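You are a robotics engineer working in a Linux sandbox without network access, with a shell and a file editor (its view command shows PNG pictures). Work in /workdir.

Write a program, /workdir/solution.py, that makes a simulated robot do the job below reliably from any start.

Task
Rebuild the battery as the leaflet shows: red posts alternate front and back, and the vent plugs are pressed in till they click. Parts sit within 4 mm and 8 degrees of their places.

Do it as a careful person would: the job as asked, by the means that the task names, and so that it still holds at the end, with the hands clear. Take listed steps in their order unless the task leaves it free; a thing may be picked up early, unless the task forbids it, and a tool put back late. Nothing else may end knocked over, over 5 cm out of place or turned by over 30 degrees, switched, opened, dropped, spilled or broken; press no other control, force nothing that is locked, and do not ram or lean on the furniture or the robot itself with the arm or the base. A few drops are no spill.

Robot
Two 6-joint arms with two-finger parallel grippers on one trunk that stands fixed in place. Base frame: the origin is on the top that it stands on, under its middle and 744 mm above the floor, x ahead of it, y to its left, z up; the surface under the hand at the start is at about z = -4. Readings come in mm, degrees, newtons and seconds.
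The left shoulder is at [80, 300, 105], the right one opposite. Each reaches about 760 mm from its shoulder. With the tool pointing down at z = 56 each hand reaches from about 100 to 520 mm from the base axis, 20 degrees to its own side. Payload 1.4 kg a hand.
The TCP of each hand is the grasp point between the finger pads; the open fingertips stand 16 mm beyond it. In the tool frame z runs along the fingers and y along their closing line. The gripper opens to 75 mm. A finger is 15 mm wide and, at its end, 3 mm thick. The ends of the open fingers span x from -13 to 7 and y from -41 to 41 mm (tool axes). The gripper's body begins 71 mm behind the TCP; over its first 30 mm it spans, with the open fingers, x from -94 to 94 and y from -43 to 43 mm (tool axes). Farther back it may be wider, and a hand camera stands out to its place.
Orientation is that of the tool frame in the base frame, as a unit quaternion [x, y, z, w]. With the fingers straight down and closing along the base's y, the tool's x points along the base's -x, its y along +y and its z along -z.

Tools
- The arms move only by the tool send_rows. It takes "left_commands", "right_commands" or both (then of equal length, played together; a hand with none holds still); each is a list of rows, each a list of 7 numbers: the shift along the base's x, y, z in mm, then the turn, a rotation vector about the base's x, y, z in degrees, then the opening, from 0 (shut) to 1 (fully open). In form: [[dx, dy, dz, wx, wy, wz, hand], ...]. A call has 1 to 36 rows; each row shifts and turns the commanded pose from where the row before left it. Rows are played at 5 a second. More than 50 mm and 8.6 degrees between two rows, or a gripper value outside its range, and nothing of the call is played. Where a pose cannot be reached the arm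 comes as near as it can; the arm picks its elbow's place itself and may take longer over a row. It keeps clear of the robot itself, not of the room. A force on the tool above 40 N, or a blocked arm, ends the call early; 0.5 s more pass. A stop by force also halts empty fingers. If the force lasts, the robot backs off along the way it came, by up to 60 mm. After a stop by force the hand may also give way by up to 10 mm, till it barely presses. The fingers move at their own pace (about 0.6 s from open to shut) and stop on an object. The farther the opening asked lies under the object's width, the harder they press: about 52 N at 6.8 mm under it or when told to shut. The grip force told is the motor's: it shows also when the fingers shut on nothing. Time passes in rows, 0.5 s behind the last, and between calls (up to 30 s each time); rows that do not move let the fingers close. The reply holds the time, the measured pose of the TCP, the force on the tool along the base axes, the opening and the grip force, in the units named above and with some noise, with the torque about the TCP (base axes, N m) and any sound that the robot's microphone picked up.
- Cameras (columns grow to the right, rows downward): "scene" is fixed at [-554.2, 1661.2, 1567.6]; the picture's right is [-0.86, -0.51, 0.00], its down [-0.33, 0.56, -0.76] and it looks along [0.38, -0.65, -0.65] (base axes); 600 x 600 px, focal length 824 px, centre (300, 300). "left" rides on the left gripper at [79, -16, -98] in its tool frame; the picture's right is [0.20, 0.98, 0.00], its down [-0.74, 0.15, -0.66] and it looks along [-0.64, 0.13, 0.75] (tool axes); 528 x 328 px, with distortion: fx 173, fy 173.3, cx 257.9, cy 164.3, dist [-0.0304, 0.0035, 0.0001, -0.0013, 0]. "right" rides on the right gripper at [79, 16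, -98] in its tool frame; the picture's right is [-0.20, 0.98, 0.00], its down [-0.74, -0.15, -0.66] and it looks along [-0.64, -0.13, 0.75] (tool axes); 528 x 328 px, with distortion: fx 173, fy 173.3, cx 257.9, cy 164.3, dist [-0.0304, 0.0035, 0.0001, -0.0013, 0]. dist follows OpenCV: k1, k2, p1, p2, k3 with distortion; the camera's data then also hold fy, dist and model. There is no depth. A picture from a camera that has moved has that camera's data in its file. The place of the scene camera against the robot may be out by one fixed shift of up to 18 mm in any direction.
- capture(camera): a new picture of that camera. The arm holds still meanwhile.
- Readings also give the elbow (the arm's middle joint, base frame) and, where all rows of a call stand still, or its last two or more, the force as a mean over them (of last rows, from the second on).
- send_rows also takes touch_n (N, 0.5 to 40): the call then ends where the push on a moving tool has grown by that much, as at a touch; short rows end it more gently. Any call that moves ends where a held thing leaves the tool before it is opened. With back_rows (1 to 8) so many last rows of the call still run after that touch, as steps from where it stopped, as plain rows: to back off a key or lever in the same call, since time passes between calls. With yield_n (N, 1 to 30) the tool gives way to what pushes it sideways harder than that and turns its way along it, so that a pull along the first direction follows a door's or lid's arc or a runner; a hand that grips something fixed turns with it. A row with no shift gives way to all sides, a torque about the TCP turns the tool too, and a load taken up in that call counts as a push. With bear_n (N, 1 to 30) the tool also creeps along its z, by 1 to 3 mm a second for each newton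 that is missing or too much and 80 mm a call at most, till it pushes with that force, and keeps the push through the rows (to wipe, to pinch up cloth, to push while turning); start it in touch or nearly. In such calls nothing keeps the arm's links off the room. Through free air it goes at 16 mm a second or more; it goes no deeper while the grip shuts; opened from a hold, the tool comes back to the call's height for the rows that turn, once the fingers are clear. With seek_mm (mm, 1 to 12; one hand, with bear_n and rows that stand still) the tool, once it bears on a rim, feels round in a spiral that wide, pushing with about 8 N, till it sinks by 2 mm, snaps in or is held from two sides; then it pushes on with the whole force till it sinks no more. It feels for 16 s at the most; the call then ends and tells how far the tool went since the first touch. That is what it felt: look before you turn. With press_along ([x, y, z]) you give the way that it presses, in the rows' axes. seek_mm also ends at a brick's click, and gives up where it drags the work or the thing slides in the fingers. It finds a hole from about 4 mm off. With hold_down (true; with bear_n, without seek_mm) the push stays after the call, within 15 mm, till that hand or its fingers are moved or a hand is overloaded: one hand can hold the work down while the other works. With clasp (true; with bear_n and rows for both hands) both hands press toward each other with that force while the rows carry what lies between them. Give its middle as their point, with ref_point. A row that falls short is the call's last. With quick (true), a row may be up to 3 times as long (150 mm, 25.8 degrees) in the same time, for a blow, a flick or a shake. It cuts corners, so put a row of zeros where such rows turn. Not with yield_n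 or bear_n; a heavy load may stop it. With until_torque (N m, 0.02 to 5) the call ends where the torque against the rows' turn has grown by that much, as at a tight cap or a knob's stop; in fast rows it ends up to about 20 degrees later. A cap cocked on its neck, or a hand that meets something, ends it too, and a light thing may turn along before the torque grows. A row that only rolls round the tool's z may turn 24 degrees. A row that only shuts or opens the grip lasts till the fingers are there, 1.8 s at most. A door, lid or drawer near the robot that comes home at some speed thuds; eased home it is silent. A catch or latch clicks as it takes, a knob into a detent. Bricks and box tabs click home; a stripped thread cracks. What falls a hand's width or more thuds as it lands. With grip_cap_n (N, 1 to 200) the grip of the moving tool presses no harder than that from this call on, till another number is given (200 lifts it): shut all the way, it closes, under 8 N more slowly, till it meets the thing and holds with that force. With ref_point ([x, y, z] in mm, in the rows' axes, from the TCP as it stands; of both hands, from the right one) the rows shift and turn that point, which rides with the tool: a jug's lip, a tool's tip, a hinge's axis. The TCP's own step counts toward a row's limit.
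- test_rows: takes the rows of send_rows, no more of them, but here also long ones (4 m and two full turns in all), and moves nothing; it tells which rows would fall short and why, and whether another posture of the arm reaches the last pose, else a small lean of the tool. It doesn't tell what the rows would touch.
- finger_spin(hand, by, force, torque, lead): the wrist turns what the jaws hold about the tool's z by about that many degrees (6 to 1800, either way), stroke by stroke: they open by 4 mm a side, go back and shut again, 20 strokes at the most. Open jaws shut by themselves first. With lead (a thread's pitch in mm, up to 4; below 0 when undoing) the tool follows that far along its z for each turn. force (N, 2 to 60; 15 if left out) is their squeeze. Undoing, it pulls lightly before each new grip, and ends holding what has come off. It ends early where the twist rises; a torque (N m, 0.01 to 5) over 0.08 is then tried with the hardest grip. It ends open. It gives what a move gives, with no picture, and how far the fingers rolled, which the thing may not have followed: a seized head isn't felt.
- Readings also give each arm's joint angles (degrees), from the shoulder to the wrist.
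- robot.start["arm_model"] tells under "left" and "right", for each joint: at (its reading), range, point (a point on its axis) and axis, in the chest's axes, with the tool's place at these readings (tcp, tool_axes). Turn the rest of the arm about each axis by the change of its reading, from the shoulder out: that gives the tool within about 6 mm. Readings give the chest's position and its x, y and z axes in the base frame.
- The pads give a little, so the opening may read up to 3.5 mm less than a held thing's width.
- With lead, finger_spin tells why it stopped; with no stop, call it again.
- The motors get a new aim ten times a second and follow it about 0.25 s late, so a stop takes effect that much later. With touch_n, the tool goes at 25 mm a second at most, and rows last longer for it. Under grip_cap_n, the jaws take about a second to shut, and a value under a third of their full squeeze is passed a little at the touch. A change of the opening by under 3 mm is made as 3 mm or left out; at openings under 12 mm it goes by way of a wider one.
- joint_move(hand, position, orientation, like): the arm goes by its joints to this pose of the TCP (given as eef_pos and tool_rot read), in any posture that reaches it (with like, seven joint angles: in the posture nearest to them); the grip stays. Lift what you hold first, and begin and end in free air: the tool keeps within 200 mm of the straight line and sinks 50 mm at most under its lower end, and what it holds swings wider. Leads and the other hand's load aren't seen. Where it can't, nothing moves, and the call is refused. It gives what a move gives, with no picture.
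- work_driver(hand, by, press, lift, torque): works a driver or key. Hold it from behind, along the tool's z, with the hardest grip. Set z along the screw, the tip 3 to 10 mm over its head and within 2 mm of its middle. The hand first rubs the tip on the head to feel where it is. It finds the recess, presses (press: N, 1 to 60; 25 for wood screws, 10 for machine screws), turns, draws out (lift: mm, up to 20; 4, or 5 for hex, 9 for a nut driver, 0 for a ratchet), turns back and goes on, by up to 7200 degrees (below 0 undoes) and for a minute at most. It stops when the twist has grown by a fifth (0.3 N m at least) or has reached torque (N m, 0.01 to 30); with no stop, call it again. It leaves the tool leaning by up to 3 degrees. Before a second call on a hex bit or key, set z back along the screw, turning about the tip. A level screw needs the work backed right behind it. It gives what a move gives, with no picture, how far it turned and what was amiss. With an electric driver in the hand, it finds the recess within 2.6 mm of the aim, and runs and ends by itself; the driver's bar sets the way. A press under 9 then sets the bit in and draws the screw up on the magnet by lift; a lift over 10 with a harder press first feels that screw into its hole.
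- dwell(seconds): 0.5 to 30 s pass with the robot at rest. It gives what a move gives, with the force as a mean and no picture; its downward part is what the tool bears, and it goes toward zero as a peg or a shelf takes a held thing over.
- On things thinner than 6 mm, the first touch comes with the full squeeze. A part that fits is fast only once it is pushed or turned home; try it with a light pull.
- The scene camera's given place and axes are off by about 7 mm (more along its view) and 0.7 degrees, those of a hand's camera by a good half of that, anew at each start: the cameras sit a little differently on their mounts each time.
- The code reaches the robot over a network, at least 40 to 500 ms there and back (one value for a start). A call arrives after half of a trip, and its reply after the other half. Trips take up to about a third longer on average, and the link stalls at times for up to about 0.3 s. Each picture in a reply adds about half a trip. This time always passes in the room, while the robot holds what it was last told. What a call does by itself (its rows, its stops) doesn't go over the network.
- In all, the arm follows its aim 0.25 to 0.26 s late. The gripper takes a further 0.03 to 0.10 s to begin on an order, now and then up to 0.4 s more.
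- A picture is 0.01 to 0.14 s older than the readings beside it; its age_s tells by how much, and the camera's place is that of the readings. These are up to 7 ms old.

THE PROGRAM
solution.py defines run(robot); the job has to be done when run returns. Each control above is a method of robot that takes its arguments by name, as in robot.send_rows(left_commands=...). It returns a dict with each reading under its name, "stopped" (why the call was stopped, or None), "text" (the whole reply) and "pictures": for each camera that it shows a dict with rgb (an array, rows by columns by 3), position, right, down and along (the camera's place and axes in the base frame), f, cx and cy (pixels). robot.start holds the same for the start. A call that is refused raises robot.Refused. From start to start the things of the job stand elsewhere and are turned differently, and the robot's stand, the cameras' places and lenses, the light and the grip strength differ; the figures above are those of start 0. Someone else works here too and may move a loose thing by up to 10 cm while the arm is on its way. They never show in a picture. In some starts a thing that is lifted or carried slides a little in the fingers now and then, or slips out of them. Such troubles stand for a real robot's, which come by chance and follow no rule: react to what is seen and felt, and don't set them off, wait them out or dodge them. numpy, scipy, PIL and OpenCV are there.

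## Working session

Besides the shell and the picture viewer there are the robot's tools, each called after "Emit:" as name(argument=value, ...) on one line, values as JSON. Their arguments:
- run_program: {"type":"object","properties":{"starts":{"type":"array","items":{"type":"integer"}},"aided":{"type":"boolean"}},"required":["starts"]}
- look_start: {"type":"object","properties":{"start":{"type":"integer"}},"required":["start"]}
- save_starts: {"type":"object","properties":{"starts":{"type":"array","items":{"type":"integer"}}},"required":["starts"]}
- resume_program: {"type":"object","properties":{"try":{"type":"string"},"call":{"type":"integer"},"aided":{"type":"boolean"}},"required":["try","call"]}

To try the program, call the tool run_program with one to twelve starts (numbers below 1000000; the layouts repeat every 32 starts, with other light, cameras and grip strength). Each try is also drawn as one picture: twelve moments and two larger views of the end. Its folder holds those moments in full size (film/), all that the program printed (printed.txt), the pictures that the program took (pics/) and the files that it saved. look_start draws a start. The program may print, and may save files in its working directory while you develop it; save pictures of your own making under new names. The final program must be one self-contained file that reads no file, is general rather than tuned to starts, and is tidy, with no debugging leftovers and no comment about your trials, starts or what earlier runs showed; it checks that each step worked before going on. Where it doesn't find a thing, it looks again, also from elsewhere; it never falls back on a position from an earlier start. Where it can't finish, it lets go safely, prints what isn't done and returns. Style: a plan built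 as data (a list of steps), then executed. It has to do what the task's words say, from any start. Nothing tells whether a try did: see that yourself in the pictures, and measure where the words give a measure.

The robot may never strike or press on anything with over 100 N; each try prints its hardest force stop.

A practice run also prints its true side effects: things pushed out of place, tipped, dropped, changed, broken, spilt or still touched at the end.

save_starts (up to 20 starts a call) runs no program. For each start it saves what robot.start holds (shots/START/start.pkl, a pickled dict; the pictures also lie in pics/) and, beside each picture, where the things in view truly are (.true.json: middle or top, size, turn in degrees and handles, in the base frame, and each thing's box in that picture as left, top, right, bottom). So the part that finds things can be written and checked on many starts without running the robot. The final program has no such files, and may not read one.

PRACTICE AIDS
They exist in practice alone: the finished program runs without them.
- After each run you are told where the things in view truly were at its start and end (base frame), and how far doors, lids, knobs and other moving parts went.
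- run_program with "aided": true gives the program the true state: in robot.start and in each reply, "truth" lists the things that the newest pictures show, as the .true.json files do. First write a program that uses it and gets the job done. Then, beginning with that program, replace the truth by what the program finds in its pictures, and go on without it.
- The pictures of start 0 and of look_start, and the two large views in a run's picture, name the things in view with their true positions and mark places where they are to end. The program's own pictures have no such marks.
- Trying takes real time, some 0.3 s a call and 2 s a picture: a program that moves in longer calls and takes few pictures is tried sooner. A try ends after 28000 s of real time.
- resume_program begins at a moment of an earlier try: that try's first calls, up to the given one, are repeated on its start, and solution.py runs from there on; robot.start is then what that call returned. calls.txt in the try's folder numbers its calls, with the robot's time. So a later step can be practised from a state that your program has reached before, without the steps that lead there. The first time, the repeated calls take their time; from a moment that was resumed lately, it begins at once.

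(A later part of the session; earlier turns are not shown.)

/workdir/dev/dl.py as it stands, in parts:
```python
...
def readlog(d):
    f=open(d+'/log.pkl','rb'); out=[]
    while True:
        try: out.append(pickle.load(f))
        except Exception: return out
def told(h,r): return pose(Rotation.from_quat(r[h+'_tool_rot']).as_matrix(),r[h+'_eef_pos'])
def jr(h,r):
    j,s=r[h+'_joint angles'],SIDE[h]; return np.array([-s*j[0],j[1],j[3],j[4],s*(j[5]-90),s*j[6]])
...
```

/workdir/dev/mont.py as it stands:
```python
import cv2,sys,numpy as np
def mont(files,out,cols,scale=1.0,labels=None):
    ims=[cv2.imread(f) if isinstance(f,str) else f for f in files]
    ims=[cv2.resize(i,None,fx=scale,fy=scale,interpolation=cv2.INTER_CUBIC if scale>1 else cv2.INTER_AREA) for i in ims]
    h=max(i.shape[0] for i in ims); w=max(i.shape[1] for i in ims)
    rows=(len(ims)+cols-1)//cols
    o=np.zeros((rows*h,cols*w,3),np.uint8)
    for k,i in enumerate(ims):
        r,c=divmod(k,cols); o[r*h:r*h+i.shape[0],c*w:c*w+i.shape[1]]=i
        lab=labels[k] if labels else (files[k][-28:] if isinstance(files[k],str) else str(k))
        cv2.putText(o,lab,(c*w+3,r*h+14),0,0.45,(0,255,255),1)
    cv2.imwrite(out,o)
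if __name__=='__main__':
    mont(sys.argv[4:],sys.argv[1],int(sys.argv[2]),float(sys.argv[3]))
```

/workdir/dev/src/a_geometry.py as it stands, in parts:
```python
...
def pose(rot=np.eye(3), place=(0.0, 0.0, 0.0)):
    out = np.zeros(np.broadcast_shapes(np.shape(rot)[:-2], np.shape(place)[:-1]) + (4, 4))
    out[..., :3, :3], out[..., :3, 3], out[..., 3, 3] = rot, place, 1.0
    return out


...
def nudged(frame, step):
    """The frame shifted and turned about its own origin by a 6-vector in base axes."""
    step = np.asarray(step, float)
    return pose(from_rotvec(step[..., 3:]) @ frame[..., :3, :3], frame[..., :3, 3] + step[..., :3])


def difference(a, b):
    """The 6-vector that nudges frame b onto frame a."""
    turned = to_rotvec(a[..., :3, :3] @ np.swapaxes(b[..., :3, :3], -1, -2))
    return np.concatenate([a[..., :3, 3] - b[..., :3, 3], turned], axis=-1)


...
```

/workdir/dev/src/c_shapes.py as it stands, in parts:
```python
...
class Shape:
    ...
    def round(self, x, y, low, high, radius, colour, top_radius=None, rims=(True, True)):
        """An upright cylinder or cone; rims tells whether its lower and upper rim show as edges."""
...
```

Emit:
run_program(starts=[16,0,3,5], aided=true)

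```text
start 16: the program ran to its end; ended at 590 s after 307 calls; force stops 0; side effects: none; picture: runs/015_start16/film.png
truly, at the start (base frame, mm): lead plate pack middle [415.0, 195.0, 49.0], turned 6.0 degrees; lead plate pack middle [141.0, 158.0, 49.0], turned -174.0 degrees; lead plate pack middle [292.0, 130.0, 57.0], turned -37.0 degrees; lead plate pack middle [382.0, -113.0, 49.0], turned 38.0 degrees; lead plate pack middle [118.0, -131.0, 49.0], turned 20.0 degrees; lead plate pack middle [469.0, 239.0, 49.0], turned 175.0 degrees; battery lid middle [434.0, -348.0, 20.0], turned -83.0 degrees; lead link middle [351.0, -4.0, 0.0], turned -30.0 degrees; lead link middle [450.0, -186.0, 0.0], turned 15.0 degrees; lead link middle [231.0, -260.0, 6.0], turned -6.0 degrees; lead link middle [169.0, -33.0, 0.0], turned -83.0 degrees; lead link middle [137.0, -350.0, 0.0], turned -167.0 degrees; vent plug middle [329.0, -261.0, 13.0], turned 97.0 degrees; vent plug middle [334.0, -300.0, 13.0], turned 97.0 degrees; vent plug middle [339.0, -340.0, 13.0], turned 97.0 degrees; vent plug middle [343.0, -380.0, 13.0], turned 97.0 degrees
truly, at the end (base frame, mm): lead plate pack middle [283.0, -129.0, 55.0], turned -83.0 degrees; lead plate pack middle [280.0, -99.0, 55.0], turned 97.0 degrees; lead plate pack middle [269.0, -15.0, 55.0], turned -83.0 degrees; lead plate pack middle [273.0, -43.0, 55.0], turned 97.0 degrees; lead plate pack middle [276.0, -72.0, 55.0], turned -83.0 degrees; lead plate pack middle [287.0, -157.0, 55.0], turned 97.0 degrees; battery lid middle [278.0, -86.0, 92.0], turned -83.0 degrees; lead link middle [351.0, -4.0, 0.0], turned -30.0 degrees; lead link middle [450.0, -186.0, 0.0], turned 15.0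 degrees; lead link middle [231.0, -260.0, 6.0], turned -6.0 degrees; lead link middle [169.0, -33.0, 0.0], turned -83.0 degrees; lead link middle [137.0, -350.0, 0.0], turned -167.0 degrees; plus terminal cover middle [192.0, -524.0, 5.0], turned 61.0 degrees; vent plug middle [329.0, -261.0, 13.0], turned 97.0 degrees; vent plug middle [334.0, -300.0, 13.0], turned 97.0 degrees; vent plug middle [339.0, -340.0, 13.0], turned 97.0 degrees
plate pack of cell 6: it doesn't sit right in the fingers; looking again
left 13 cpu 19 MB 188

start 0: the program ran to its end; ended at 1256 s after 621 calls; force stops 0; side effects: rb vent0 is still touched; picture: runs/015_start0/film.png
truly, at the start (base frame, mm): lead plate pack middle [338.0, 575.0, 51.0], turned 81.0 degrees; lead plate pack middle [449.0, 280.0, 51.0], turned -58.0 degrees; lead plate pack middle [607.0, 466.0, 51.0], turned 49.0 degrees; lead plate pack middle [385.0, 508.0, 59.0], turned -93.0 degrees; lead plate pack middle [381.0, 446.0, 59.0], turned -93.0 degrees; battery lid middle [429.0, -180.0, 18.0], turned 149.0 degrees; lead link middle [399.0, 44.0, 8.0], turned 176.0 degrees; lead link middle [414.0, 135.0, 2.0], turned 100.0 degrees; lead link middle [96.0, 16.0, 2.0], turned 57.0 degrees; plus terminal cover middle [164.0, 99.0, 7.0], turned -153.0 degrees; vent plug middle [314.0, -52.0, 15.0], turned 85.0 degrees; vent plug middle [310.0, -92.0, 15.0], turned 85.0 degrees; vent plug middle [307.0, -132.0, 15.0], turned 85.0 degrees; vent plug middle [288.0, -231.0, 5.0], turned 175.0 degrees; blue plug middle [381.0, -328.0, 2.0], turned -95.0 degrees; blue plug middle [377.0, -370.0, 2.0], turned -95.0 degrees
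truly, at the end (base frame, mm): lead plate pack middle [314.0, 282.0, 57.0], turned -95.0 degrees; lead plate pack middle [300.0, 136.0, 57.0], turned 85.0 degrees; lead plate pack middle [302.0, 166.0, 57.0], turned -95.0 degrees; lead plate pack middle [307.0, 194.0, 57.0], turned 85.0 degrees; battery lid middle [307.0, 209.0, 94.0], turned -95.0 degrees; lead link middle [332.0, 206.0, 102.0], turned 86.0 degrees; lead link middle [285.0, 240.0, 102.0], turned -94.0 degrees; lead link middle [327.0, 149.0, 102.0], turned -94.0 degrees; lead link middle [337.0, 265.0, 102.0], turned 85.0 degrees; lead link middle [280.0, 182.0, 102.0], turned 85.0 degrees; plus terminal cover middle [164.0, 99.0, 7.0], turned -153.0 degrees; vent plug middle [301.0, 164.0, 125.0], turned 63.0 degrees; vent plug middle [313.0, 281.0, 108.0], turned 35.0 degrees; vent plug middle [310.0, 253.0, 108.0], turned 169.0 degrees; vent plug middle [308.0, 224.0, 108.0], turned -56.0 degrees; vent plug middle [306.0, 195.0, 108.0], turned 101.0 degrees
plate pack of cell 2: the fingers don't get round it; looking again
link of cells 4 and 5: it doesn't sit right in the fingers; looking again
link of cells 4 and 5: it is not where it was; looking again
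link of cells 4 and 5: it doesn't go in; looking again
vent plug of cell 1: it is not where it was; looking again
left 3 cpu 36 MB 203

start 3: the program ran to its end; ended at 344 s after 167 calls; force stops 1, the hardest at 55 N; side effects: rb pack1 is still touched; picture: runs/015_start3/film.png
truly, at the start (base frame, mm): lead plate pack middle [184.0, 313.0, 15.0], turned -15.0 degrees; lead plate pack middle [317.0, 473.0, 59.0], turned 162.0 degrees; lead plate pack middle [158.0, 133.0, 51.0], turned -64.0 degrees; lead plate pack middle [409.0, 281.0, 51.0], turned -74.0 degrees; lead plate pack middle [93.0, 490.0, 51.0], turned 169.0 degrees; lead plate pack middle [357.0, 346.0, 55.0], turned -149.0 degrees; battery lid middle [414.0, 10.0, 20.0], turned 83.0 degrees; lead link middle [421.0, -253.0, 2.0], turned 153.0 degrees; lead link middle [159.0, -60.0, 2.0], turned 99.0 degrees; lead link middle [218.0, -68.0, 8.0], turned 112.0 degrees; lead link middle [381.0, 166.0, 2.0], turned -135.0 degrees; lead link middle [60.0, -102.0, 2.0], turned 61.0 degrees; plus terminal cover middle [180.0, 30.0, 7.0], turned -172.0 degrees; vent plug middle [302.0, 83.0, 7.0], turned -117.0 degrees; vent plug middle [320.0, -14.0, 15.0], turned 92.0 degrees; vent plug middle [322.0, -54.0, 15.0], turned 92.0 degrees
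truly, at the end (base frame, mm): lead plate pack middle [184.0, 313.0, 15.0], turned -15.0 degrees; lead plate pack middle [285.0, 189.0, 57.0], turned 92.0 degrees; lead plate pack middle [281.0, 247.0, 57.0], turned 92.0 degrees; lead plate pack middle [283.0, 218.0, 57.0], turned -87.0 degrees; lead plate pack middle [286.0, 161.0, 57.0], turned -88.0 degrees; lead plate pack middle [281.0, 277.0, 57.0], turned -88.0 degrees; battery lid middle [414.0, 10.0, 20.0], turned 83.0 degrees; lead link middle [421.0, -253.0, 2.0], turned 153.0 degrees; lead link middle [159.0, -60.0, 2.0], turned 99.0 degrees; lead link middle [218.0, -68.0, 8.0], turned 112.0 degrees; lead link middle [381.0, 166.0, 2.0], turned -135.0 degrees; lead link middle [60.0, -102.0, 2.0], turned 61.0 degrees; plus terminal cover middle [180.0, 30.0, 7.0], turned -172.0 degrees; vent plug middle [302.0, 83.0, 7.0], turned -117.0 degrees; vent plug middle [323.0, -94.0, 15.0], turned 92.0 degrees; vent plug middle [325.0, -134.0, 15.0], turned 92.0 degrees
plate pack of cell 6: stopped in row 14 (left hand): the arm was blocked (arm near the robot's body); the commanded pose is now the measured one; looking again
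plate pack of cell 6: the hand is held up above it; looking again
left 14 cpu 11 MB 187

start 5: the program ran to its end; ended at 1141 s after 524 calls; force stops 0; side effects: rb vent1 is still touched; picture: runs/015_start5/film.png
truly, at the start (base frame, mm): lead plate pack middle [477.0, 402.0, 47.0], turned -21.0 degrees; lead plate pack middle [307.0, 228.0, 47.0], turned 107.0 degrees; lead plate pack middle [395.0, 178.0, 47.0], turned 110.0 degrees; lead plate pack middle [426.0, 290.0, 4.0], turned 9.0 degrees; lead plate pack middle [100.0, 47.0, 47.0], turned -78.0 degrees; lead plate pack middle [228.0, 336.0, 55.0], turned -175.0 degrees; battery lid middle [456.0, -170.0, 18.0], turned -79.0 degrees; lead link middle [183.0, -79.0, -2.0], turned 134.0 degrees; lead link middle [386.0, 87.0, -2.0], turned 110.0 degrees; lead link middle [192.0, -242.0, -2.0], turned -105.0 degrees; lead link middle [354.0, -332.0, 2.0], turned 102.0 degrees; lead link middle [260.0, -47.0, -2.0], turned -162.0 degrees; plus terminal cover middle [304.0, -353.0, 1.0], turned -179.0 degrees; vent plug middle [299.0, -80.0, 7.0], turned -82.0 degrees; vent plug middle [352.0, -129.0, 11.0], turned 101.0 degrees; vent plug middle [360.0, -169.0, 11.0], turned 101.0 degrees
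truly, at the end (base frame, mm): lead plate pack middle [277.0, 94.0, 53.0], turned -78.0 degrees; lead plate pack middle [271.0, 122.0, 53.0], turned 101.0 degrees; lead plate pack middle [283.0, 66.0, 53.0], turned 101.0 degrees; lead plate pack middle [295.0, 9.0, 53.0], turned 101.0 degrees; lead plate pack middle [289.0, 38.0, 53.0], turned -80.0 degrees; lead plate pack middle [267.0, 152.0, 53.0], turned -79.0 degrees; battery lid middle [280.0, 80.0, 90.0], turned -79.0 degrees; lead link middle [250.0, 103.0, 98.0], turned 101.0 degrees; lead link middle [294.0, 142.0, 98.0], turned 101.0 degrees; lead link middle [304.0, 86.0, 98.0], turned -78.0 degrees; lead link middle [262.0, 48.0, 98.0], turned -79.0 degrees; lead link middle [317.0, 29.0, 98.0], turned 101.0 degrees; vent plug middle [299.0, -80.0, 7.0], turned -82.0 degrees; vent plug middle [279.0, 156.0, 164.0], turned 67.0 degrees; vent plug middle [360.0, -169.0, 11.0], turned 101.0 degrees; vent plug middle [367.0, -208.0, 11.0], turned 101.0 degrees
plate pack of cell 6: stopped in row 8 (left hand): the held thing left the tool; the commanded pose is now the measured one; looking again
plate pack of cell 6: it doesn't sit right in the fingers; looking again
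plate pack of cell 6: stopped in row 23 (left hand): the held thing left the tool; the commanded pose is now the measured one; looking again
lid: it doesn't go in; looking again
solution.py:848: RuntimeWarning: invalid value encountered in cast
  cv2.fillConvexPoly(covered, cv2.convexHull(np.round(view.project(apply(tool, corners))).astype(np.int32)), 1)
  r = _umath_linalg.det(a, signature=signature)
left 7 cpu 37 MB 201
```

```bash
cd /workdir/runs; tail -40 015_start16/trace.txt | cut -c1-200; echo; tail -45 015_start3/trace.txt | cut -c1-200
```

```text
264/61 t515  lowered [0.0 0.0] -1.00 [-0.5 -0.1  0.7  0.2 -0.0  0.1]
267/62 t518  base 0.58 [ 1.3  0.2  3.1 -0.1  0.8  0.1]
267/62 t518  after 0.81 [-1.0 -0.9 -3.2  0.1  0.2  0.1] T[-0.5 -0.3 -0.0] t0/0 False
267/62 t518 == lid right [275.3 -85.6  94.8] w46 tilt 9>9 1.53 SEAT
269/63 t519  look 0.80 [ 1.0  0.7  3.2  0.0 -0.0  0.2] T[-0.5 -0.2  0.0] t0/0
270/63 t522    settle [ 0.9  2.6  2.2  0.1 -0.1 -0.1] [ 0.3  0.4 -1.0  0.5 -0.1 -0.4]
271/63 t524    settle [ 0.2  0.2  0.0  0.0 -0.0  0.2] [ 0.0  0.0 -0.1 -0.0  0.0  0.2]
272/63 t527  at grasp [ 0.8 -0.0  1.2  0.2 -0.2 -0.2]
273/63 t528  width 45.00 [ 0.6  0.2  1.2  0.1 -0.2 -0.1] 52.10
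276/64 t532  held 0.84 [ 0.5  1.3  0.1 -0.1  0.2 -0.1] T[ 0.2 -0.5  0.5] t1/0 45.00
276/64 t532  base 0.50 [-0.1  0.3 -0.3  0.1 -0.0  0.4]
277/64 t534    settle [-0.2  0.9  1.7  0.1  0.0  0.0] [ 0.1  0.1 -0.5  0.4  0.1 -0.1]
278/65 t534  held 0.84 [ 0.0 -0.0 -0.0  0.0  0.0 -0.0] T[ 0.4 -0.3 -0.1] t0/0 45.00
278/65 t534  base 0.49 [-0.1  0.5  0.5  0.2 -0.1  0.4]
279/65 t537    settle [ 0.2  0.8  1.1  0.2  0.0 -0.2] [-0.0  0.1 -0.3  0.1  0.2 -0.2]
280/65 t540    settle [-0.2  1.4  0.7  0.1 -0.1  0.4] [ 0.2  0.1 -0.2  0.0 -0.0  0.1]
281/65 t542    settle [ 0.1  0.1  0.3 -0.0  0.0  0.1] [ 0.0  0.1 -0.1  0.1 -0.0  0.1]
282/65 t545  lowered [0.0 0.0] 16.00 [ 0.5  0.5  0.0  0.0 -0.0 -0.1]
283/65 t548  lowered [0.0 0.0] -1.00 [ 0.7  0.6  0.7  0.1 -0.1 -0.0]
286/66 t550  base 0.58 [ 1.3  0.1  3.2 -0.1  0.9  0.1]
286/66 t550  after 0.81 [-0.4  0.2 -3.5  0.1  0.2  0.2] T[ 0.5  0.7 -0.0] t0/0 False
286/66 t550 == lid right [275.9 -84.4  94.5] w46 tilt 9>9 1.56 SEAT
288/67 t552  look 0.82 [1.2 0.5 3.0 0.0 0.0 0.1] T[-0.4  0.0  0.5] t0/0
289/67 t554    settle [ 0.8  3.5  2.8  0.0 -0.1  0.0] [ 0.4  0.6 -1.3  0.6 -0.1 -0.3]
290/67 t557    settle [-0.0  0.3 -0.0 -0.2  0.1  0.0] [ 0.1  0.2 -0.2  0.2 -0.1 -0.1]
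291/67 t559  at grasp [ 0.5  0.9  1.4  0.1 -0.2 -0.1]
292/67 t561  at grasp [-0.4 -0.5 -0.5 -0.1  0.1  0.2]
293/67 t562  width 45.00 [-0.3 -0.7 -0.6 -0.1  0.1  0.2] 52.10
296/68 t566  held 0.83 [ 0.3  0.5 -0.1 -0.1  0.2 -0.1] T[ 0.3 -0.2  0.8] t1/0 45.00
296/68 t566  base 0.50 [ 0.0  0.1 -0.8  0.1 -0.0  0.3]
297/68 t569    settle [ 0.9  1.2  1.0  0.1 -0.1 -0.0] [ 0.1  0.2 -0.5  0.2 -0.0 -0.1]
298/69 t569  held 0.83 [ 0.0  0.0 -0.0  0.0  0.0  0.0] T[-0.0 -0.0  0.8] t0/0 45.00
298/69 t569  base 0.50 [ 0.2  0.4 -0.3  0.0 -0.1  0.2]
299/69 t572    settle [ 1.1  1.4  1.6  0.2 -0.1 -0.1] [-0.0  0.2 -0.6  0.2  0.1 -0.1]
300/69 t574    settle [ 0.5  0.2  1.2  0.1 -0.1  0.0] [-0.0 -0.0 -0.3  0.1 -0.0  0.0]
301/69 t576    settle [-0.2  0.8 -0.4 -0.0 -0.1 -0.0] [ 0.2  0.0  0.1 -0.1 -0.1 -0.2]
302/69 t579  lowered [0.0 0.0] 16.00 [0.8 0.3 0.8 0.1 0.1 0.0]
303/69 t582  lowered [0.0 0.0] -1.00 [0.2 0.2 1.3 0.0 0.1 0.2]
306/70 t584  base 0.57 [ 1.4  0.1  3.5 -0.1  0.8  0.2]
306/70 t584  after 0.82 [ 0.0 -0.7 -3.7  0.1  0.2  0.1] T[ 0.5 -0.3 -0.0] t0/0 False

145/37 t320 TEXT left hand out of reach, approached as far as the arm can: row 1 (row 1: the arm would meet the robot's body; short by 8.0 mm and 1.0 degrees)
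145/37 t320    settle [  2.2   0.3 -58.6  -0.5  -1.7   0.7] [ -0.6   0.7  13.4 -15.2   1.0   1.3]
146/37 t321 TEXT left hand out of reach, approached as far as the arm can: row 2 (row 2: the arm would meet the robot's body; short by 5.0 mm and 2.0 degrees)
146/37 t321    settle [  2.3   0.5 -58.9  -0.7  -1.1   0.4] [  0.1   0.7  13.3 -15.2   0.4   0.3]
146/37 t321 MISHAP the hand is held up above it
149/37 t325 TEXT left hand out of reach, approached as far as the arm can: row 1 (row 1: joint 4 at its end (1 is at the shoulder); short by 17.0 mm and 0.0 degrees)
150/37 t326 TEXT left hand out of reach, approached as far as the arm can: row 1 (row 1: joint 4 at its end (1 is at the shoulder); short by 15.0 mm and 7.0 degrees)
152/38 t329 TEXT right hand out of reach, approached as far as the arm can: row 4 (row 4: joint 4 at its end (1 is at the shoulder); short by 11.0 mm and 2.0 degrees)
156/40 t333 TEXT right hand out of reach, approached as far as the arm can: row 1 (row 1: joint 4 at its end (1 is at the shoulder); short by 41.0 mm and 5.0 degrees)
158/41 t335 TEXT left hand out of reach, approached as far as the arm can: row 3 (row 3: joint 6 at its end (1 is at the shoulder); short by 32.0 mm and 4.0 degrees)
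160/42 t336 TEXT left hand out of reach, approached as far as the arm can: row 1 (row 1: joint 6 at its end (1 is at the shoulder); short by 25.0 mm and 3.0 degrees)
162/43 t338 TEXT left hand out of reach, approached as far as the arm can: row 1 (row 1: joint 6 at its end (1 is at the shoulder); short by 24.0 mm and 3.0 degrees)
164/44 t340 TEXT left hand out of reach, approached as far as the arm can: row 2 (row 2: joint 6 at its end (1 is at the shoulder); short by 26.0 mm and 3.0 degrees)
167/46 t344 Traceback (most recent call last):
  File "solution.py", line 1964, in fit_part
    carry(bench, move)
    ~~~~~^^^^^^^^^^^^^
  File "solution.py", line 1904, in carry
    grasp(move)
    ~~~~~^^^^^^
  File "solution.py", line 1810, in grasp
    raise Mishap("the hand is held up above it")
<run_path>.Mishap: the hand is held up above it

During handling of the above exception, another exception occurred:

Traceback (most recent call last):
  File "solution.py", line 2038, in run
    while plan and fit_part(bench, plan[0]): trace('DONE',plan.pop(0).name); dump(bench)
                   ~~~~~~~~^^^^^^^^^^^^^^^^
  File "solution.py", line 1972, in fit_part
    recover(bench, move.arm)
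    ~~~~~~~^^^^^^^^^^^^^^^^^
  File "solution.py", line 1939, in recover
    bench.look_around(place)
    ~~~~~~~~~~~~~~~~~^^^^^^^
  File "solution.py", line 1745, in look_around
    views = self.sweep([station for station, view in self.stations.items() if view in telling])
  File "solution.py", line 1720, in sweep
    play_together({arm: np.vstack([path, path[-1]]) for arm, path in paths.items()})
    ~~~~~~~~~~~~~^^^^^^^^^^^^^^^^^^^^^^^^^^^^^^^^^^^^^^^^^^^^^^^^^^^^^^^^^^^^^^^^^^^
  File "solution.py", line 827, in play_together
    raise Mishap(reply["stopped"])
<run_path>.Mishap: stopped in row 10 (left hand): the force on the tool passed its limit at 55 N (the readings are from after the stop); the commanded pose is now the measured one
```

```bash
cd /workdir/runs; grep -v settle 015_start5/trace.txt | awk '/cell 6/{f=1} f' | cut -c1-170 | head -90; echo ...; tail -32 015_start5/trace.txt | cut -c1-200
```

```text
105/22 t215 == plate pack of cell 6 left [423.7 289.3  11.7] w59 tilt 30>0 6.84 hoist
107/23 t219  look 0.72 [-0.6  1.2 -0.8  0.1 -0.3  0.7] T[ 0.4 -1.4  1.0] t90/89
109/23 t225  at grasp [ 0.5 -0.8  2.2  0.1 -0.1 -0.1]
110/23 t227  at grasp [ 0.1  0.0 -0.3 -0.2  0.2  0.1]
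111/23 t229  width 58.70 [ 0.2  0.3 -0.4 -0.3  0.2 -0.1] 30.90
112/23 t235  hoisted 58.60 T[-12.0  -2.9   5.4] t27/149
113/23 t238 MISHAP stopped in row 8 (left hand): the held thing left the tool; the commanded pose is now the measured one
145/37 t295   recheck pack [423.1 290.5  11.0] 0.01
145/37 t295   recheck link [383.3  85.4   5.3] 0.70
145/37 t295   found pack [470.2 145.3  12.7] 91.67 0.67 T[ 0.1 -0.3 -0.7] t90/91
145/37 t295 == plate pack of cell 6 left [470.2 145.3  12.7] w9 tilt 14>0 9.09 hoist
150/38 t320  look 0.71 [ 0.6 -0.2 -0.5  0.8 -0.7 -0.5] T[-0.6 -0.1 -0.2] t90/90
153/38 t328  at grasp [-0.6  0.1 -0.2 -0.0  0.0  0.1]
154/38 t330  width 8.60 [-0.5 -0.1 -0.1 -0.0 -0.0 -0.1] 36.60
155/38 t335  hoisted 8.60 T[17.4 28.5  8.5] t50/163
158/39 t340  held 0.29 [ 7.3 -0.8  0.2  0.0  6.4 -2.4] T[  3.4 -20.3 -11.9] t13/6 8.60
158/39 t340  held 0.38 [-34.8   1.4 -31.0  -2.6 -61.4  -5.1] T[-19.8  15.2 -42.8] t13/61 8.60
158/39 t340 MISHAP it doesn't sit right in the fingers
189/53 t396   recheck link [383.2  85.5   4.9] 0.71
189/53 t396   recheck pack [470.8 145.1  12.2] 0.07
189/53 t396   found pack [382.5 227.0  12.6] 90.15 0.67 T[ 0.9  0.2 -0.6] t90/90
189/53 t396 == plate pack of cell 6 left [382.5 227.0  12.6] w59 tilt 0>0 7.12 hoist
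192/54 t413  look 0.84 [ 0.1 -0.4 -1.0  0.2 -0.1 -0.3] T[0.8 0.6 0.4] t90/89
195/54 t421  at grasp [-0.4 -1.5  1.8 -0.3 -0.1 -0.1]
196/54 t423  at grasp [ 0.2 -0.6  1.6 -0.2  0.1  0.3]
197/54 t424  width 58.60 [-0.2 -0.3  1.4 -0.2  0.3  0.2] 30.50
198/54 t430 MISHAP stopped in row 23 (left hand): the held thing left the tool; the commanded pose is now the measured one
230/68 t484   recheck pack [382.6 226.6  11.6] 0.10
230/68 t484   found pack [391.5 259.2  56.1] 0.15 0.70 T[ 1.0 -0.1 -1.1] t0/0
230/68 t484 == plate pack of cell 6 left [391.5 259.2  56.1] w23 tilt 10>9 5.87 SEAT
233/69 t503  look 0.77 [ 0.5  0.1 -1.5 -0.1  0.3 -0.2] T[ 0.5 -0.2  0.4] t0/0
235/69 t508  at grasp [-0.7  0.4  0.5  0.1  0.1 -0.0]
236/69 t510  width 23.80 [-0.7  0.3  0.5  0.1  0.1 -0.0] 52.40
239/70 t517  held 0.67 [ 0.2  0.3 -0.1  0.1  0.4 -0.2] T[-0.9 -0.5  2.2] t2/1 23.80
239/70 t517  base 0.51 [ 0.6  1.7  0.1  0.3 -0.3 -0.1]
242/71 t523  held 0.65 [-0.0 -0.1 -0.1  0.1 -0.1  0.0] T[-0.1  0.5  1.4] t0/0 23.80
242/71 t523  base 0.48 [ 0.3  1.2  0.0  0.3 -0.2 -0.2]
245/71 t531  lowered [0.0 0.0] 75.00 [-0.1 -0.2  0.7 -0.2  0.0 -0.1]
246/71 t534  lowered [0.0 0.0] 33.59 [-0.2 -0.6  2.9 -0.5 -0.1 -0.2]
249/72 t537  base 0.51 [ 0.8  1.2 -0.7  0.3 -0.0 -0.1]
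249/72 t537  after 0.80 [ 0.6 -1.4  1.0  1.1 -0.2  0.1] T[ 0.7 -0.2  0.5] t0/0 False
249/72 t537 DONE plate pack of cell 6
249/72 t537 == lid right [ 452.1 -170.7   25.6] w46 tilt 20>19 5.89 SEAT
253/73 t551  look 0.85 [-0.6  1.2 -0.0 -0.1  0.2  0.1] T[ 1.2 -1.4  0.5] t0/0
257/73 t562  at grasp [-0.4  1.4  1.9  0.1 -0.2  0.1]
258/73 t564  at grasp [-0.7  0.3  0.5 -0.0 -0.0  0.2]
259/73 t566  width 45.10 [-0.6  0.0  0.4 -0.2 -0.0  0.2] 51.80
262/74 t571  held 0.82 [ 0.3  0.5 -0.3  0.0  0.1  0.2] T[-0.0 -1.5 -0.1] t1/1 45.10
262/74 t571  base 0.51 [ 0.0  1.4 -0.1 -0.0  0.0 -0.3]
266/75 t579  held 0.82 [-0.0  0.0  0.0  0.0 -0.0 -0.0] T[-0.3 -0.9 -1.0] t0/0 45.10
266/75 t579  base 0.55 [-0.3  1.6  0.2 -0.2 -0.0 -0.5]
270/75 t589  lowered [0.0 0.0] 16.00 [ 1.0  4.1  8.8  0.7 -0.4  0.2]
274/76 t597  held 0.81 [ 0.1 -0.0 -0.1 -0.0  0.4 -0.0] T[ 0.4 -1.0 -0.5] t0/0 45.10
274/76 t597  base 0.53 [-0.8  1.7  0.1 -0.2 -0.0 -0.3]
278/76 t608  lowered [0.0 1.0] 16.00 [ 2.9  4.5  8.3  0.6 -0.6  0.2]
282/77 t615  held 0.82 [ 0.1 -0.0 -0.0  0.1  0.9  0.0] T[ 0.0 -0.9 -0.5] t1/0 45.10
282/77 t615  base 0.50 [-0.5  1.6 -0.2 -0.0 -0.0 -0.3]
286/77 t626  lowered [ 0.0 -1.0] 16.00 [ 2.7  4.2  7.9  0.4 -0.3  0.0]
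290/78 t633  held 0.83 [ 0.1  0.0 -0.2 -0.1  0.7  0.0] T[-0.2 -1.5 -0.5] t0/0 45.10
290/78 t633  base 0.53 [-0.4  1.2  0.3  0.4  0.1 -0.1]
294/78 t644  lowered [1.0 0.0] 16.00 [ 3.2  4.9  8.5  0.7 -0.4  0.1]
298/79 t651  held 0.81 [ 0.1  0.0 -0.1 -0.0  0.6  0.1] T[ 0.1 -1.7  0.1] t0/0 45.10
298/79 t651  base 0.51 [-0.8  1.7  0.1  0.0  0.0 -0.3]
302/79 t662  lowered [-1.0  0.0] 16.00 [ 3.3  5.5  8.1  0.5 -0.5  0.1]
306/80 t669  held 0.82 [ 0.0  0.0 -0.0  0.0  0.6  0.0] T[ 1.2 -1.3  0.1] t1/0 45.10
308/80 t674  put down [-0.2  0.6  0.0] [-2.8  1.7  4.4 -0.6 -0.6  0.0] T[-1.8  0.6  4.5] t1/0
308/80 t674 MISHAP it doesn't go in
339/94 t731   recheck lid [ 451.5 -169.5   25.5] 0.76
339/94 t731   recheck plug [ 348.7 -129.7   18.6] 0.81
339/94 t731   recheck plug [ 379.1 -286.3   18.9] 0.78
339/94 t731   recheck plug [ 356.4 -169.3   18.8] 0.80
339/94 t731   recheck plug [ 371.6 -247.1   18.6] 0.78
339/94 t731   recheck plug [ 364.1 -209.0   19.1] 0.79
339/94 t731   recheck plug [295.3 -79.8  15.7] 0.69
339/94 t731 == lid right [ 447.1 -168.1   26.9] w17 tilt 19>19 7.81 SEAT
342/95 t742  look 0.84 [ 2.0 -1.9 -1.3 -0.0 -0.2 -0.3] T[-0.5  1.1  0.4] t0/0
346/95 t752  at grasp [-0.6  1.6  0.4  0.0 -0.1  0.1]
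347/95 t754  at grasp [-0.1 -0.2 -0.8 -0.2  0.0  0.2]
348/95 t756  width 16.20 [-0.1 -0.4 -0.8 -0.2  0.2  0.2] 51.90
351/96 t761  held 0.80 [-0.9  0.7  0.2  0.1  0.0 -0.3] T[ 0.8 -1.1  0.7] t1/0 16.20
351/96 t761  base 0.43 [-1.1  0.1 -0.2  0.0  0.0 -0.1]
355/97 t769  held 0.82 [ 0.0 -0.0  0.1  0.0  0.1  0.0] T[-0.0 -0.4 -0.5] t0/0 16.20
355/97 t769  base 0.60 [ 0.8  0.3  1.5 -0.3  0.1 -1.6]
359/97 t780  lowered [0.0 0.0] 16.00 [ 2.1  3.2  7.0  0.9 -0.6 -0.1]
363/98 t787  held 0.81 [ 0.2  0.1  0.1 -0.3  0.8  0.1] T[-0.2 -0.2  0.3] t0/0 16.20
363/98 t787  base 0.52 [-0.1  0.1 -0.1 -0.0  0.0 -0.5]
367/98 t798  lowered [0.0 1.0] 16.00 [ 2.6  3.4  8.7  1.1 -0.6 -0.1]
371/99 t805  held 0.81 [ 0.2 -0.0  0.2 -0.1  1.0  0.1] T[-0.3  0.0  0.1] t0/0 16.20
371/99 t805  base 0.61 [-1.0 -0.4 -0.9  0.1 -0.0  0.3]
375/99 t816  lowered [ 0.0 -1.0] 16.00 [ 1.6  2.4 -0.8  0.2 -0.1  0.0]
...
520/126 t1134  at grasp [-0.2  1.2  0.6 -0.0  0.1 -0.1]
521/126 t1136  width 16.30 [-0.2  1.1  0.6 -0.0  0.1 -0.1] 52.50
523/126 t1141 TEXT right hand out of reach, approached as far as the arm can: row 11 (row 11: joint 4 at its end (1 is at the shoulder); short by 9.0 mm and 2.0 degrees)
524/127 t1141 Traceback (most recent call last):
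  File "solution.py", line 2038, in run
    while plan and fit_part(bench, plan[0]): trace('DONE',plan.pop(0).name); dump(bench)
                   ~~~~~~~~^^^^^^^^^^^^^^^^
  File "solution.py", line 1964, in fit_part
    carry(bench, move)
    ~~~~~^^^^^^^^^^^^^
  File "solution.py", line 1913, in carry
    insert(bench, move)
    ~~~~~~^^^^^^^^^^^^^
  File "solution.py", line 1864, in insert
    goal = sighted_goal(bench, measure_held(bench, move, 1.0), move)
                               ~~~~~~~~~~~~^^^^^^^^^^^^^^^^^^
  File "solution.py", line 1845, in measure_held
    trace(' held', seen.score, difference(inv(tool) @ seen.pose, arm.held), miss(seen), arm.width); snap('held', unmasked, [seen])  #DEV
                               ~~~~~~~~~~^^^^^^^^^^^^^^^^^^^^^^^^^^^^^^^^^
  File "solution.py", line 106, in difference
    turned = to_rotvec(a[..., :3, :3] @ np.swapaxes(b[..., :3, :3], -1, -2))
  File "solution.py", line 91, in to_rotvec
    return np.degrees(Rotation.from_matrix(rot).as_rotvec())
                      ~~~~~~~~~~~~~~~~~~~~^^^^^
  File "scipy/spatial/transform/_rotation.pyx", line 1159, in scipy.spatial.transform._rotation.Rotation.from_matrix
    u, s, vh = gufunc(a, signature=signature)
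               ~~~~~~^^^^^^^^^^^^^^^^^^^^^^^^
    raise LinAlgError("SVD did not converge")
numpy.linalg.LinAlgError: SVD did not converge
```

```bash
cd /workdir/runs; grep -n "" 015_start3/trace.txt | awk '/== plate pack of cell 6/{f=1} f' | cut -c1-230 | head -22; cd ../dev; cat > q17.py <<'E'
exec(open('/workdir/dev/dl.py').read())
d='/workdir/runs/'+sys.argv[1]; h=sys.argv[2]; lo,hi=map(int,sys.argv[3:5])
L=readlog(d); cmd=told(h,L[0][2])
for i,(n,kw,r) in enumerate(L):
    if n=='send_rows':
        for row in kw.get(h+'_commands',[]): cmd=nudged(cmd,row[:6])
    if n=='joint_move' and kw['hand']==h: cmd=pose(Rotation.from_quat(kw['orientation']).as_matrix(),kw['position'])
    if n in('send_rows','joint_move'):
        if lo<=i<hi: print(i,n[:4],len(kw.get(h+'_commands',[])),told(h,r)[:3,3].round(0),'told-cmd',difference(told(h,r),cmd).round(0),jr(h,r).round(0),[l[:400] for l in r['text'].splitlines() if 'short' in l or 'stopped' in l] if len(sys.argv)>5 else '')
        if r.get('stopped'): cmd=told(h,r)
E
python q17.py 015_start3 left 100 168
```

```text
100:107/22 t240 == plate pack of cell 6 left [181.2 313.3  19.3] w59 tilt 10>0 6.68 hoist
101:108/22 t244 MISHAP stopped in row 14 (left hand): the arm was blocked (arm near the robot's body); the commanded pose is now the measured one
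102:138/36 t294   recheck pack [181.2 313.3  19.3] 0.64
103:138/36 t294 == plate pack of cell 6 left [180.3 312.8  18.6] w59 tilt 16>0 9.10 hoist
104:142/36 t317 TEXT left hand out of reach, approached as far as the arm can: row 15 (row 15: the arm would meet the robot's body; short by 23.0 mm and 0.0 degrees)
105:143/37 t317  look 0.63 [ 1.5 -0.4  1.2 -0.6 -1.2  0.5] T[-1.2  0.4 -0.8] t90/91
106:144/37 t319 TEXT left hand out of reach, approached as far as the arm can: row 1 (row 1: the arm would meet the robot's body; short by 13.0 mm and 1.0 degrees)
107:144/37 t319    settle [  2.2   0.3 -58.6  -0.5  -1.7   0.7] [ -0.6   0.7  13.4 -15.2   1.0   1.3]
108:145/37 t320 TEXT left hand out of reach, approached as far as the arm can: row 1 (row 1: the arm would meet the robot's body; short by 8.0 mm and 1.0 degrees)
109:145/37 t320    settle [  2.2   0.3 -58.6  -0.5  -1.7   0.7] [ -0.6   0.7  13.4 -15.2   1.0   1.3]
110:146/37 t321 TEXT left hand out of reach, approached as far as the arm can: row 2 (row 2: the arm would meet the robot's body; short by 5.0 mm and 2.0 degrees)
111:146/37 t321    settle [  2.3   0.5 -58.9  -0.7  -1.1   0.4] [  0.1   0.7  13.3 -15.2   0.4   0.3]
112:146/37 t321 MISHAP the hand is held up above it
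113:149/37 t325 TEXT left hand out of reach, approached as far as the arm can: row 1 (row 1: joint 4 at its end (1 is at the shoulder); short by 17.0 mm and 0.0 degrees)
114:150/37 t326 TEXT left hand out of reach, approached as far as the arm can: row 1 (row 1: joint 4 at its end (1 is at the shoulder); short by 15.0 mm and 7.0 degrees)
115:152/38 t329 TEXT right hand out of reach, approached as far as the arm can: row 4 (row 4: joint 4 at its end (1 is at the shoulder); short by 11.0 mm and 2.0 degrees)
116:156/40 t333 TEXT right hand out of reach, approached as far as the arm can: row 1 (row 1: joint 4 at its end (1 is at the shoulder); short by 41.0 mm and 5.0 degrees)
117:158/41 t335 TEXT left hand out of reach, approached as far as the arm can: row 3 (row 3: joint 6 at its end (1 is at the shoulder); short by 32.0 mm and 4.0 degrees)
118:160/42 t336 TEXT left hand out of reach, approached as far as the arm can: row 1 (row 1: joint 6 at its end (1 is at the shoulder); short by 25.0 mm and 3.0 degrees)
119:162/43 t338 TEXT left hand out of reach, approached as far as the arm can: row 1 (row 1: joint 6 at its end (1 is at the shoulder); short by 24.0 mm and 3.0 degrees)
120:164/44 t340 TEXT left hand out of reach, approached as far as the arm can: row 2 (row 2: joint 6 at its end (1 is at the shoulder); short by 26.0 mm and 3.0 degrees)
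121:167/46 t344 Traceback (most recent call last):
100 send 8 [283. 166. 164.] told-cmd [-1.  2. -7.  1.  2. -0.] [-29.   1.  94.  79.   5.  31.] 
101 send 8 [285. 166. 164.] told-cmd [-0.  1. -6.  1.  1. -0.] [-29.   1.  94.  79.   5.  31.] 
102 send 8 [285. 166. 164.] told-cmd [-0.  1. -6.  1.  1. -0.] [-29.   1.  94.  79.   5.  31.] 
103 send 11 [285. 166. 148.] told-cmd [-0.  2. -5.  1.  1.  0.] [-29.   0.  98.  75.   5.  31.] 
104 send 11 [286. 165. 107.] told-cmd [-1.  2. -5.  1.  1.  0.] [-29.   0. 108.  66.   5.  32.] 
105 send 2 [286. 165. 106.] told-cmd [ 2. -0.  0.  0.  0. -0.] [-29.   0. 108.  65.   5.  32.] 
106 send 5 [286. 166. 160.] told-cmd [ 1.  0. -1.  0. -0.  0.] [-29.   0.  96.  78.   5.  31.] 
108 send 15 [180. 274. 122.] told-cmd [ 5.  1. 67. -1. -4. -0.] [ 15. -42. 133.  79.  -6.  61.] 
109 send 2 [180. 274. 122.] told-cmd [ 0.  0. -0.  0. -0.  0.] [ 15. -42. 133.  79.  -6.  61.] 
110 send 3 [181. 274. 156.] told-cmd [ 1.  1. -1.  0. -0.  0.] [ 15. -40. 124.  85.  -6.  61.] 
111 join 0 [181. 275. 156.] told-cmd [ 0.  0. -0. -0. -0. -0.] [ 15. -40. 124.  85.  -6.  61.] 
112 send 10 [138. 576. 228.] told-cmd [ 3. -5. -2. -1. -0.  0.] [74. -0. 80. 81. -0.  1.] 
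113 send 18 [-22. 529. 302.] told-cmd [ 2.  3.  1.  1. -1. -0.] [  84.  -25.   94.   86.   24. -110.] 
115 send 20 [278. 197. 300.] told-cmd [-1. -1. -2. -0.  0. -1.] [ -52.  -25.   96.   85.   25. -110.] 
117 send 5 [222. 123. 300.] told-cmd [-1.  1. -1. -0.  0. -0.] [ -74.  -25.   95.   86.   25. -110.] 
119 send 6 [389.  54. 320.] told-cmd [-4.  5. -1.  0.  0.  0.] [ -52.   14.   56.   84.   25. -110.] 
121 send 6 [466. 200. 316.] told-cmd [ 1. -1. -4.  1.  0.  0.] [ -29.   15.   56.   84.   25. -110.] 
123 send 6 [471. 368. 316.] told-cmd [ 0.  1. -4.  0.  0.  0.] [  -6.   15.   56.   84.   26. -110.] 
125 send 14 [138. 707. 323.] told-cmd [-1. -2.  2.  0.  0.  0.] [  64.   14.   55.   84.   25. -110.] 
128 send 32 [348. 601. 321.] told-cmd [-3.  2.  0.  1.  1. -0.] [ 61.  15.  54.  84. -24. 109.] 
130 send 6 [444. 464. 317.] told-cmd [-0.  3. -4. -0.  1. -0.] [ 38.  16.  55.  84. -25. 109.] 
132 send 6 [261. 441. 304.] told-cmd [ 2.  5.  3.  1. -0.  1.] [ 60. -25.  94.  85. -24. 111.] 
134 send 5 [192. 502. 302.] told-cmd [-0. -1.  1.  1.  0.  0.] [ 83. -26.  95.  86. -24. 110.] 
136 send 5 [104. 536. 299.] told-cmd [ 1. -1. -2. -0.  0. -0.] [106. -25.  95.  86. -25. 110.] 
139 send 0 [104. 536. 300.] told-cmd [-0. -1. -2. -0.  0. -0.] [106. -25.  95.  86. -25. 110.] 
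140 send 0 [103. 536. 300.] told-cmd [-1. -1. -1. -0.  0.  0.] [106. -25.  95.  86. -25. 110.] 
141 send 36 [213. 290. 164.] told-cmd [-1. -1.  1. -0.  1.  1.] [-10. -25. 114.  81.   3. -11.] 
142 send 17 [177. 280. 103.] told-cmd [ 1. -1. 47. -0.  0. -0.] [-50. -36. 138.  78.  15. -54.] 
144 send 8 [176. 281. 101.] told-cmd [-2.  0. 59.  0.  2. -1.] [-50. -36. 138.  78.  15. -54.] 
145 send 8 [176. 281. 101.] told-cmd [-1. -2. 67. -0.  2. -1.] [-50. -36. 138.  78.  15. -54.] 
146 send 8 [176. 281. 101.] told-cmd [-1. -3. 67. -0.  2. -1.] [-51. -36. 138.  78.  16. -53.] 
147 send 2 [176. 281. 101.] told-cmd [-1. -4. 67. -1.  2. -1.] [-51. -36. 138.  78.  16. -53.] 
148 send 3 [179. 279. 141.] told-cmd [ 0. -2. 64. -0.  1. -1.] [-50. -36. 128.  86.  15. -54.] 
149 send 32 [179. 279. 146.] told-cmd [  43. -303.  -83.   26.   43. -170.] [-50. -35. 127.  87.  15. -54.] 
150 send 18 [178. 279. 146.] told-cmd [ 203. -247. -155.  -21.   -4.  -84.] [-50. -35. 127.  87.  15. -55.] 
152 send 20 [292. 293. 144.] told-cmd [  13.   95. -157.   -5.   20.   23.] [ -16.  -26.  123.   70.    7. -117.] 
154 send 5 [244. 212. 150.] told-cmd [  21.   90. -151.    1.   20.   21.] [ -42.  -34.  126.   74.    7. -114.] 
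156 send 6 [265. 194. 159.] told-cmd [-128.  145. -161.   -1.   22.    4.] [ -43.  -24.  119.   74.    8. -109.] 
158 send 6 [301. 254. 160.] told-cmd [-163.   54. -160.   -7.   20.   -8.] [ -24.  -22.  118.   72.    7. -117.] 
160 send 6 [303. 262. 160.] told-cmd [-168. -105. -160.  -11.   19.  -29.] [ -22.  -22.  118.   72.    7. -118.] 
162 send 6 [304. 270. 162.] told-cmd [-107. -254. -159.  -15.   16.  -51.] [ -21.  -23.  118.   72.    7. -117.] 
164 send 10 [279. 307. 167.] told-cmd [ 140. -402. -154.  -21.    7.  -90.] [ -14.  -30.  121.   74.    7. -118.] 
167 send 30 [316. 268. 148.] told-cmd [-129. -192. -173.  -50.  -28.   96.] [-44. -14. 132.  51.  50. -61.] 
```

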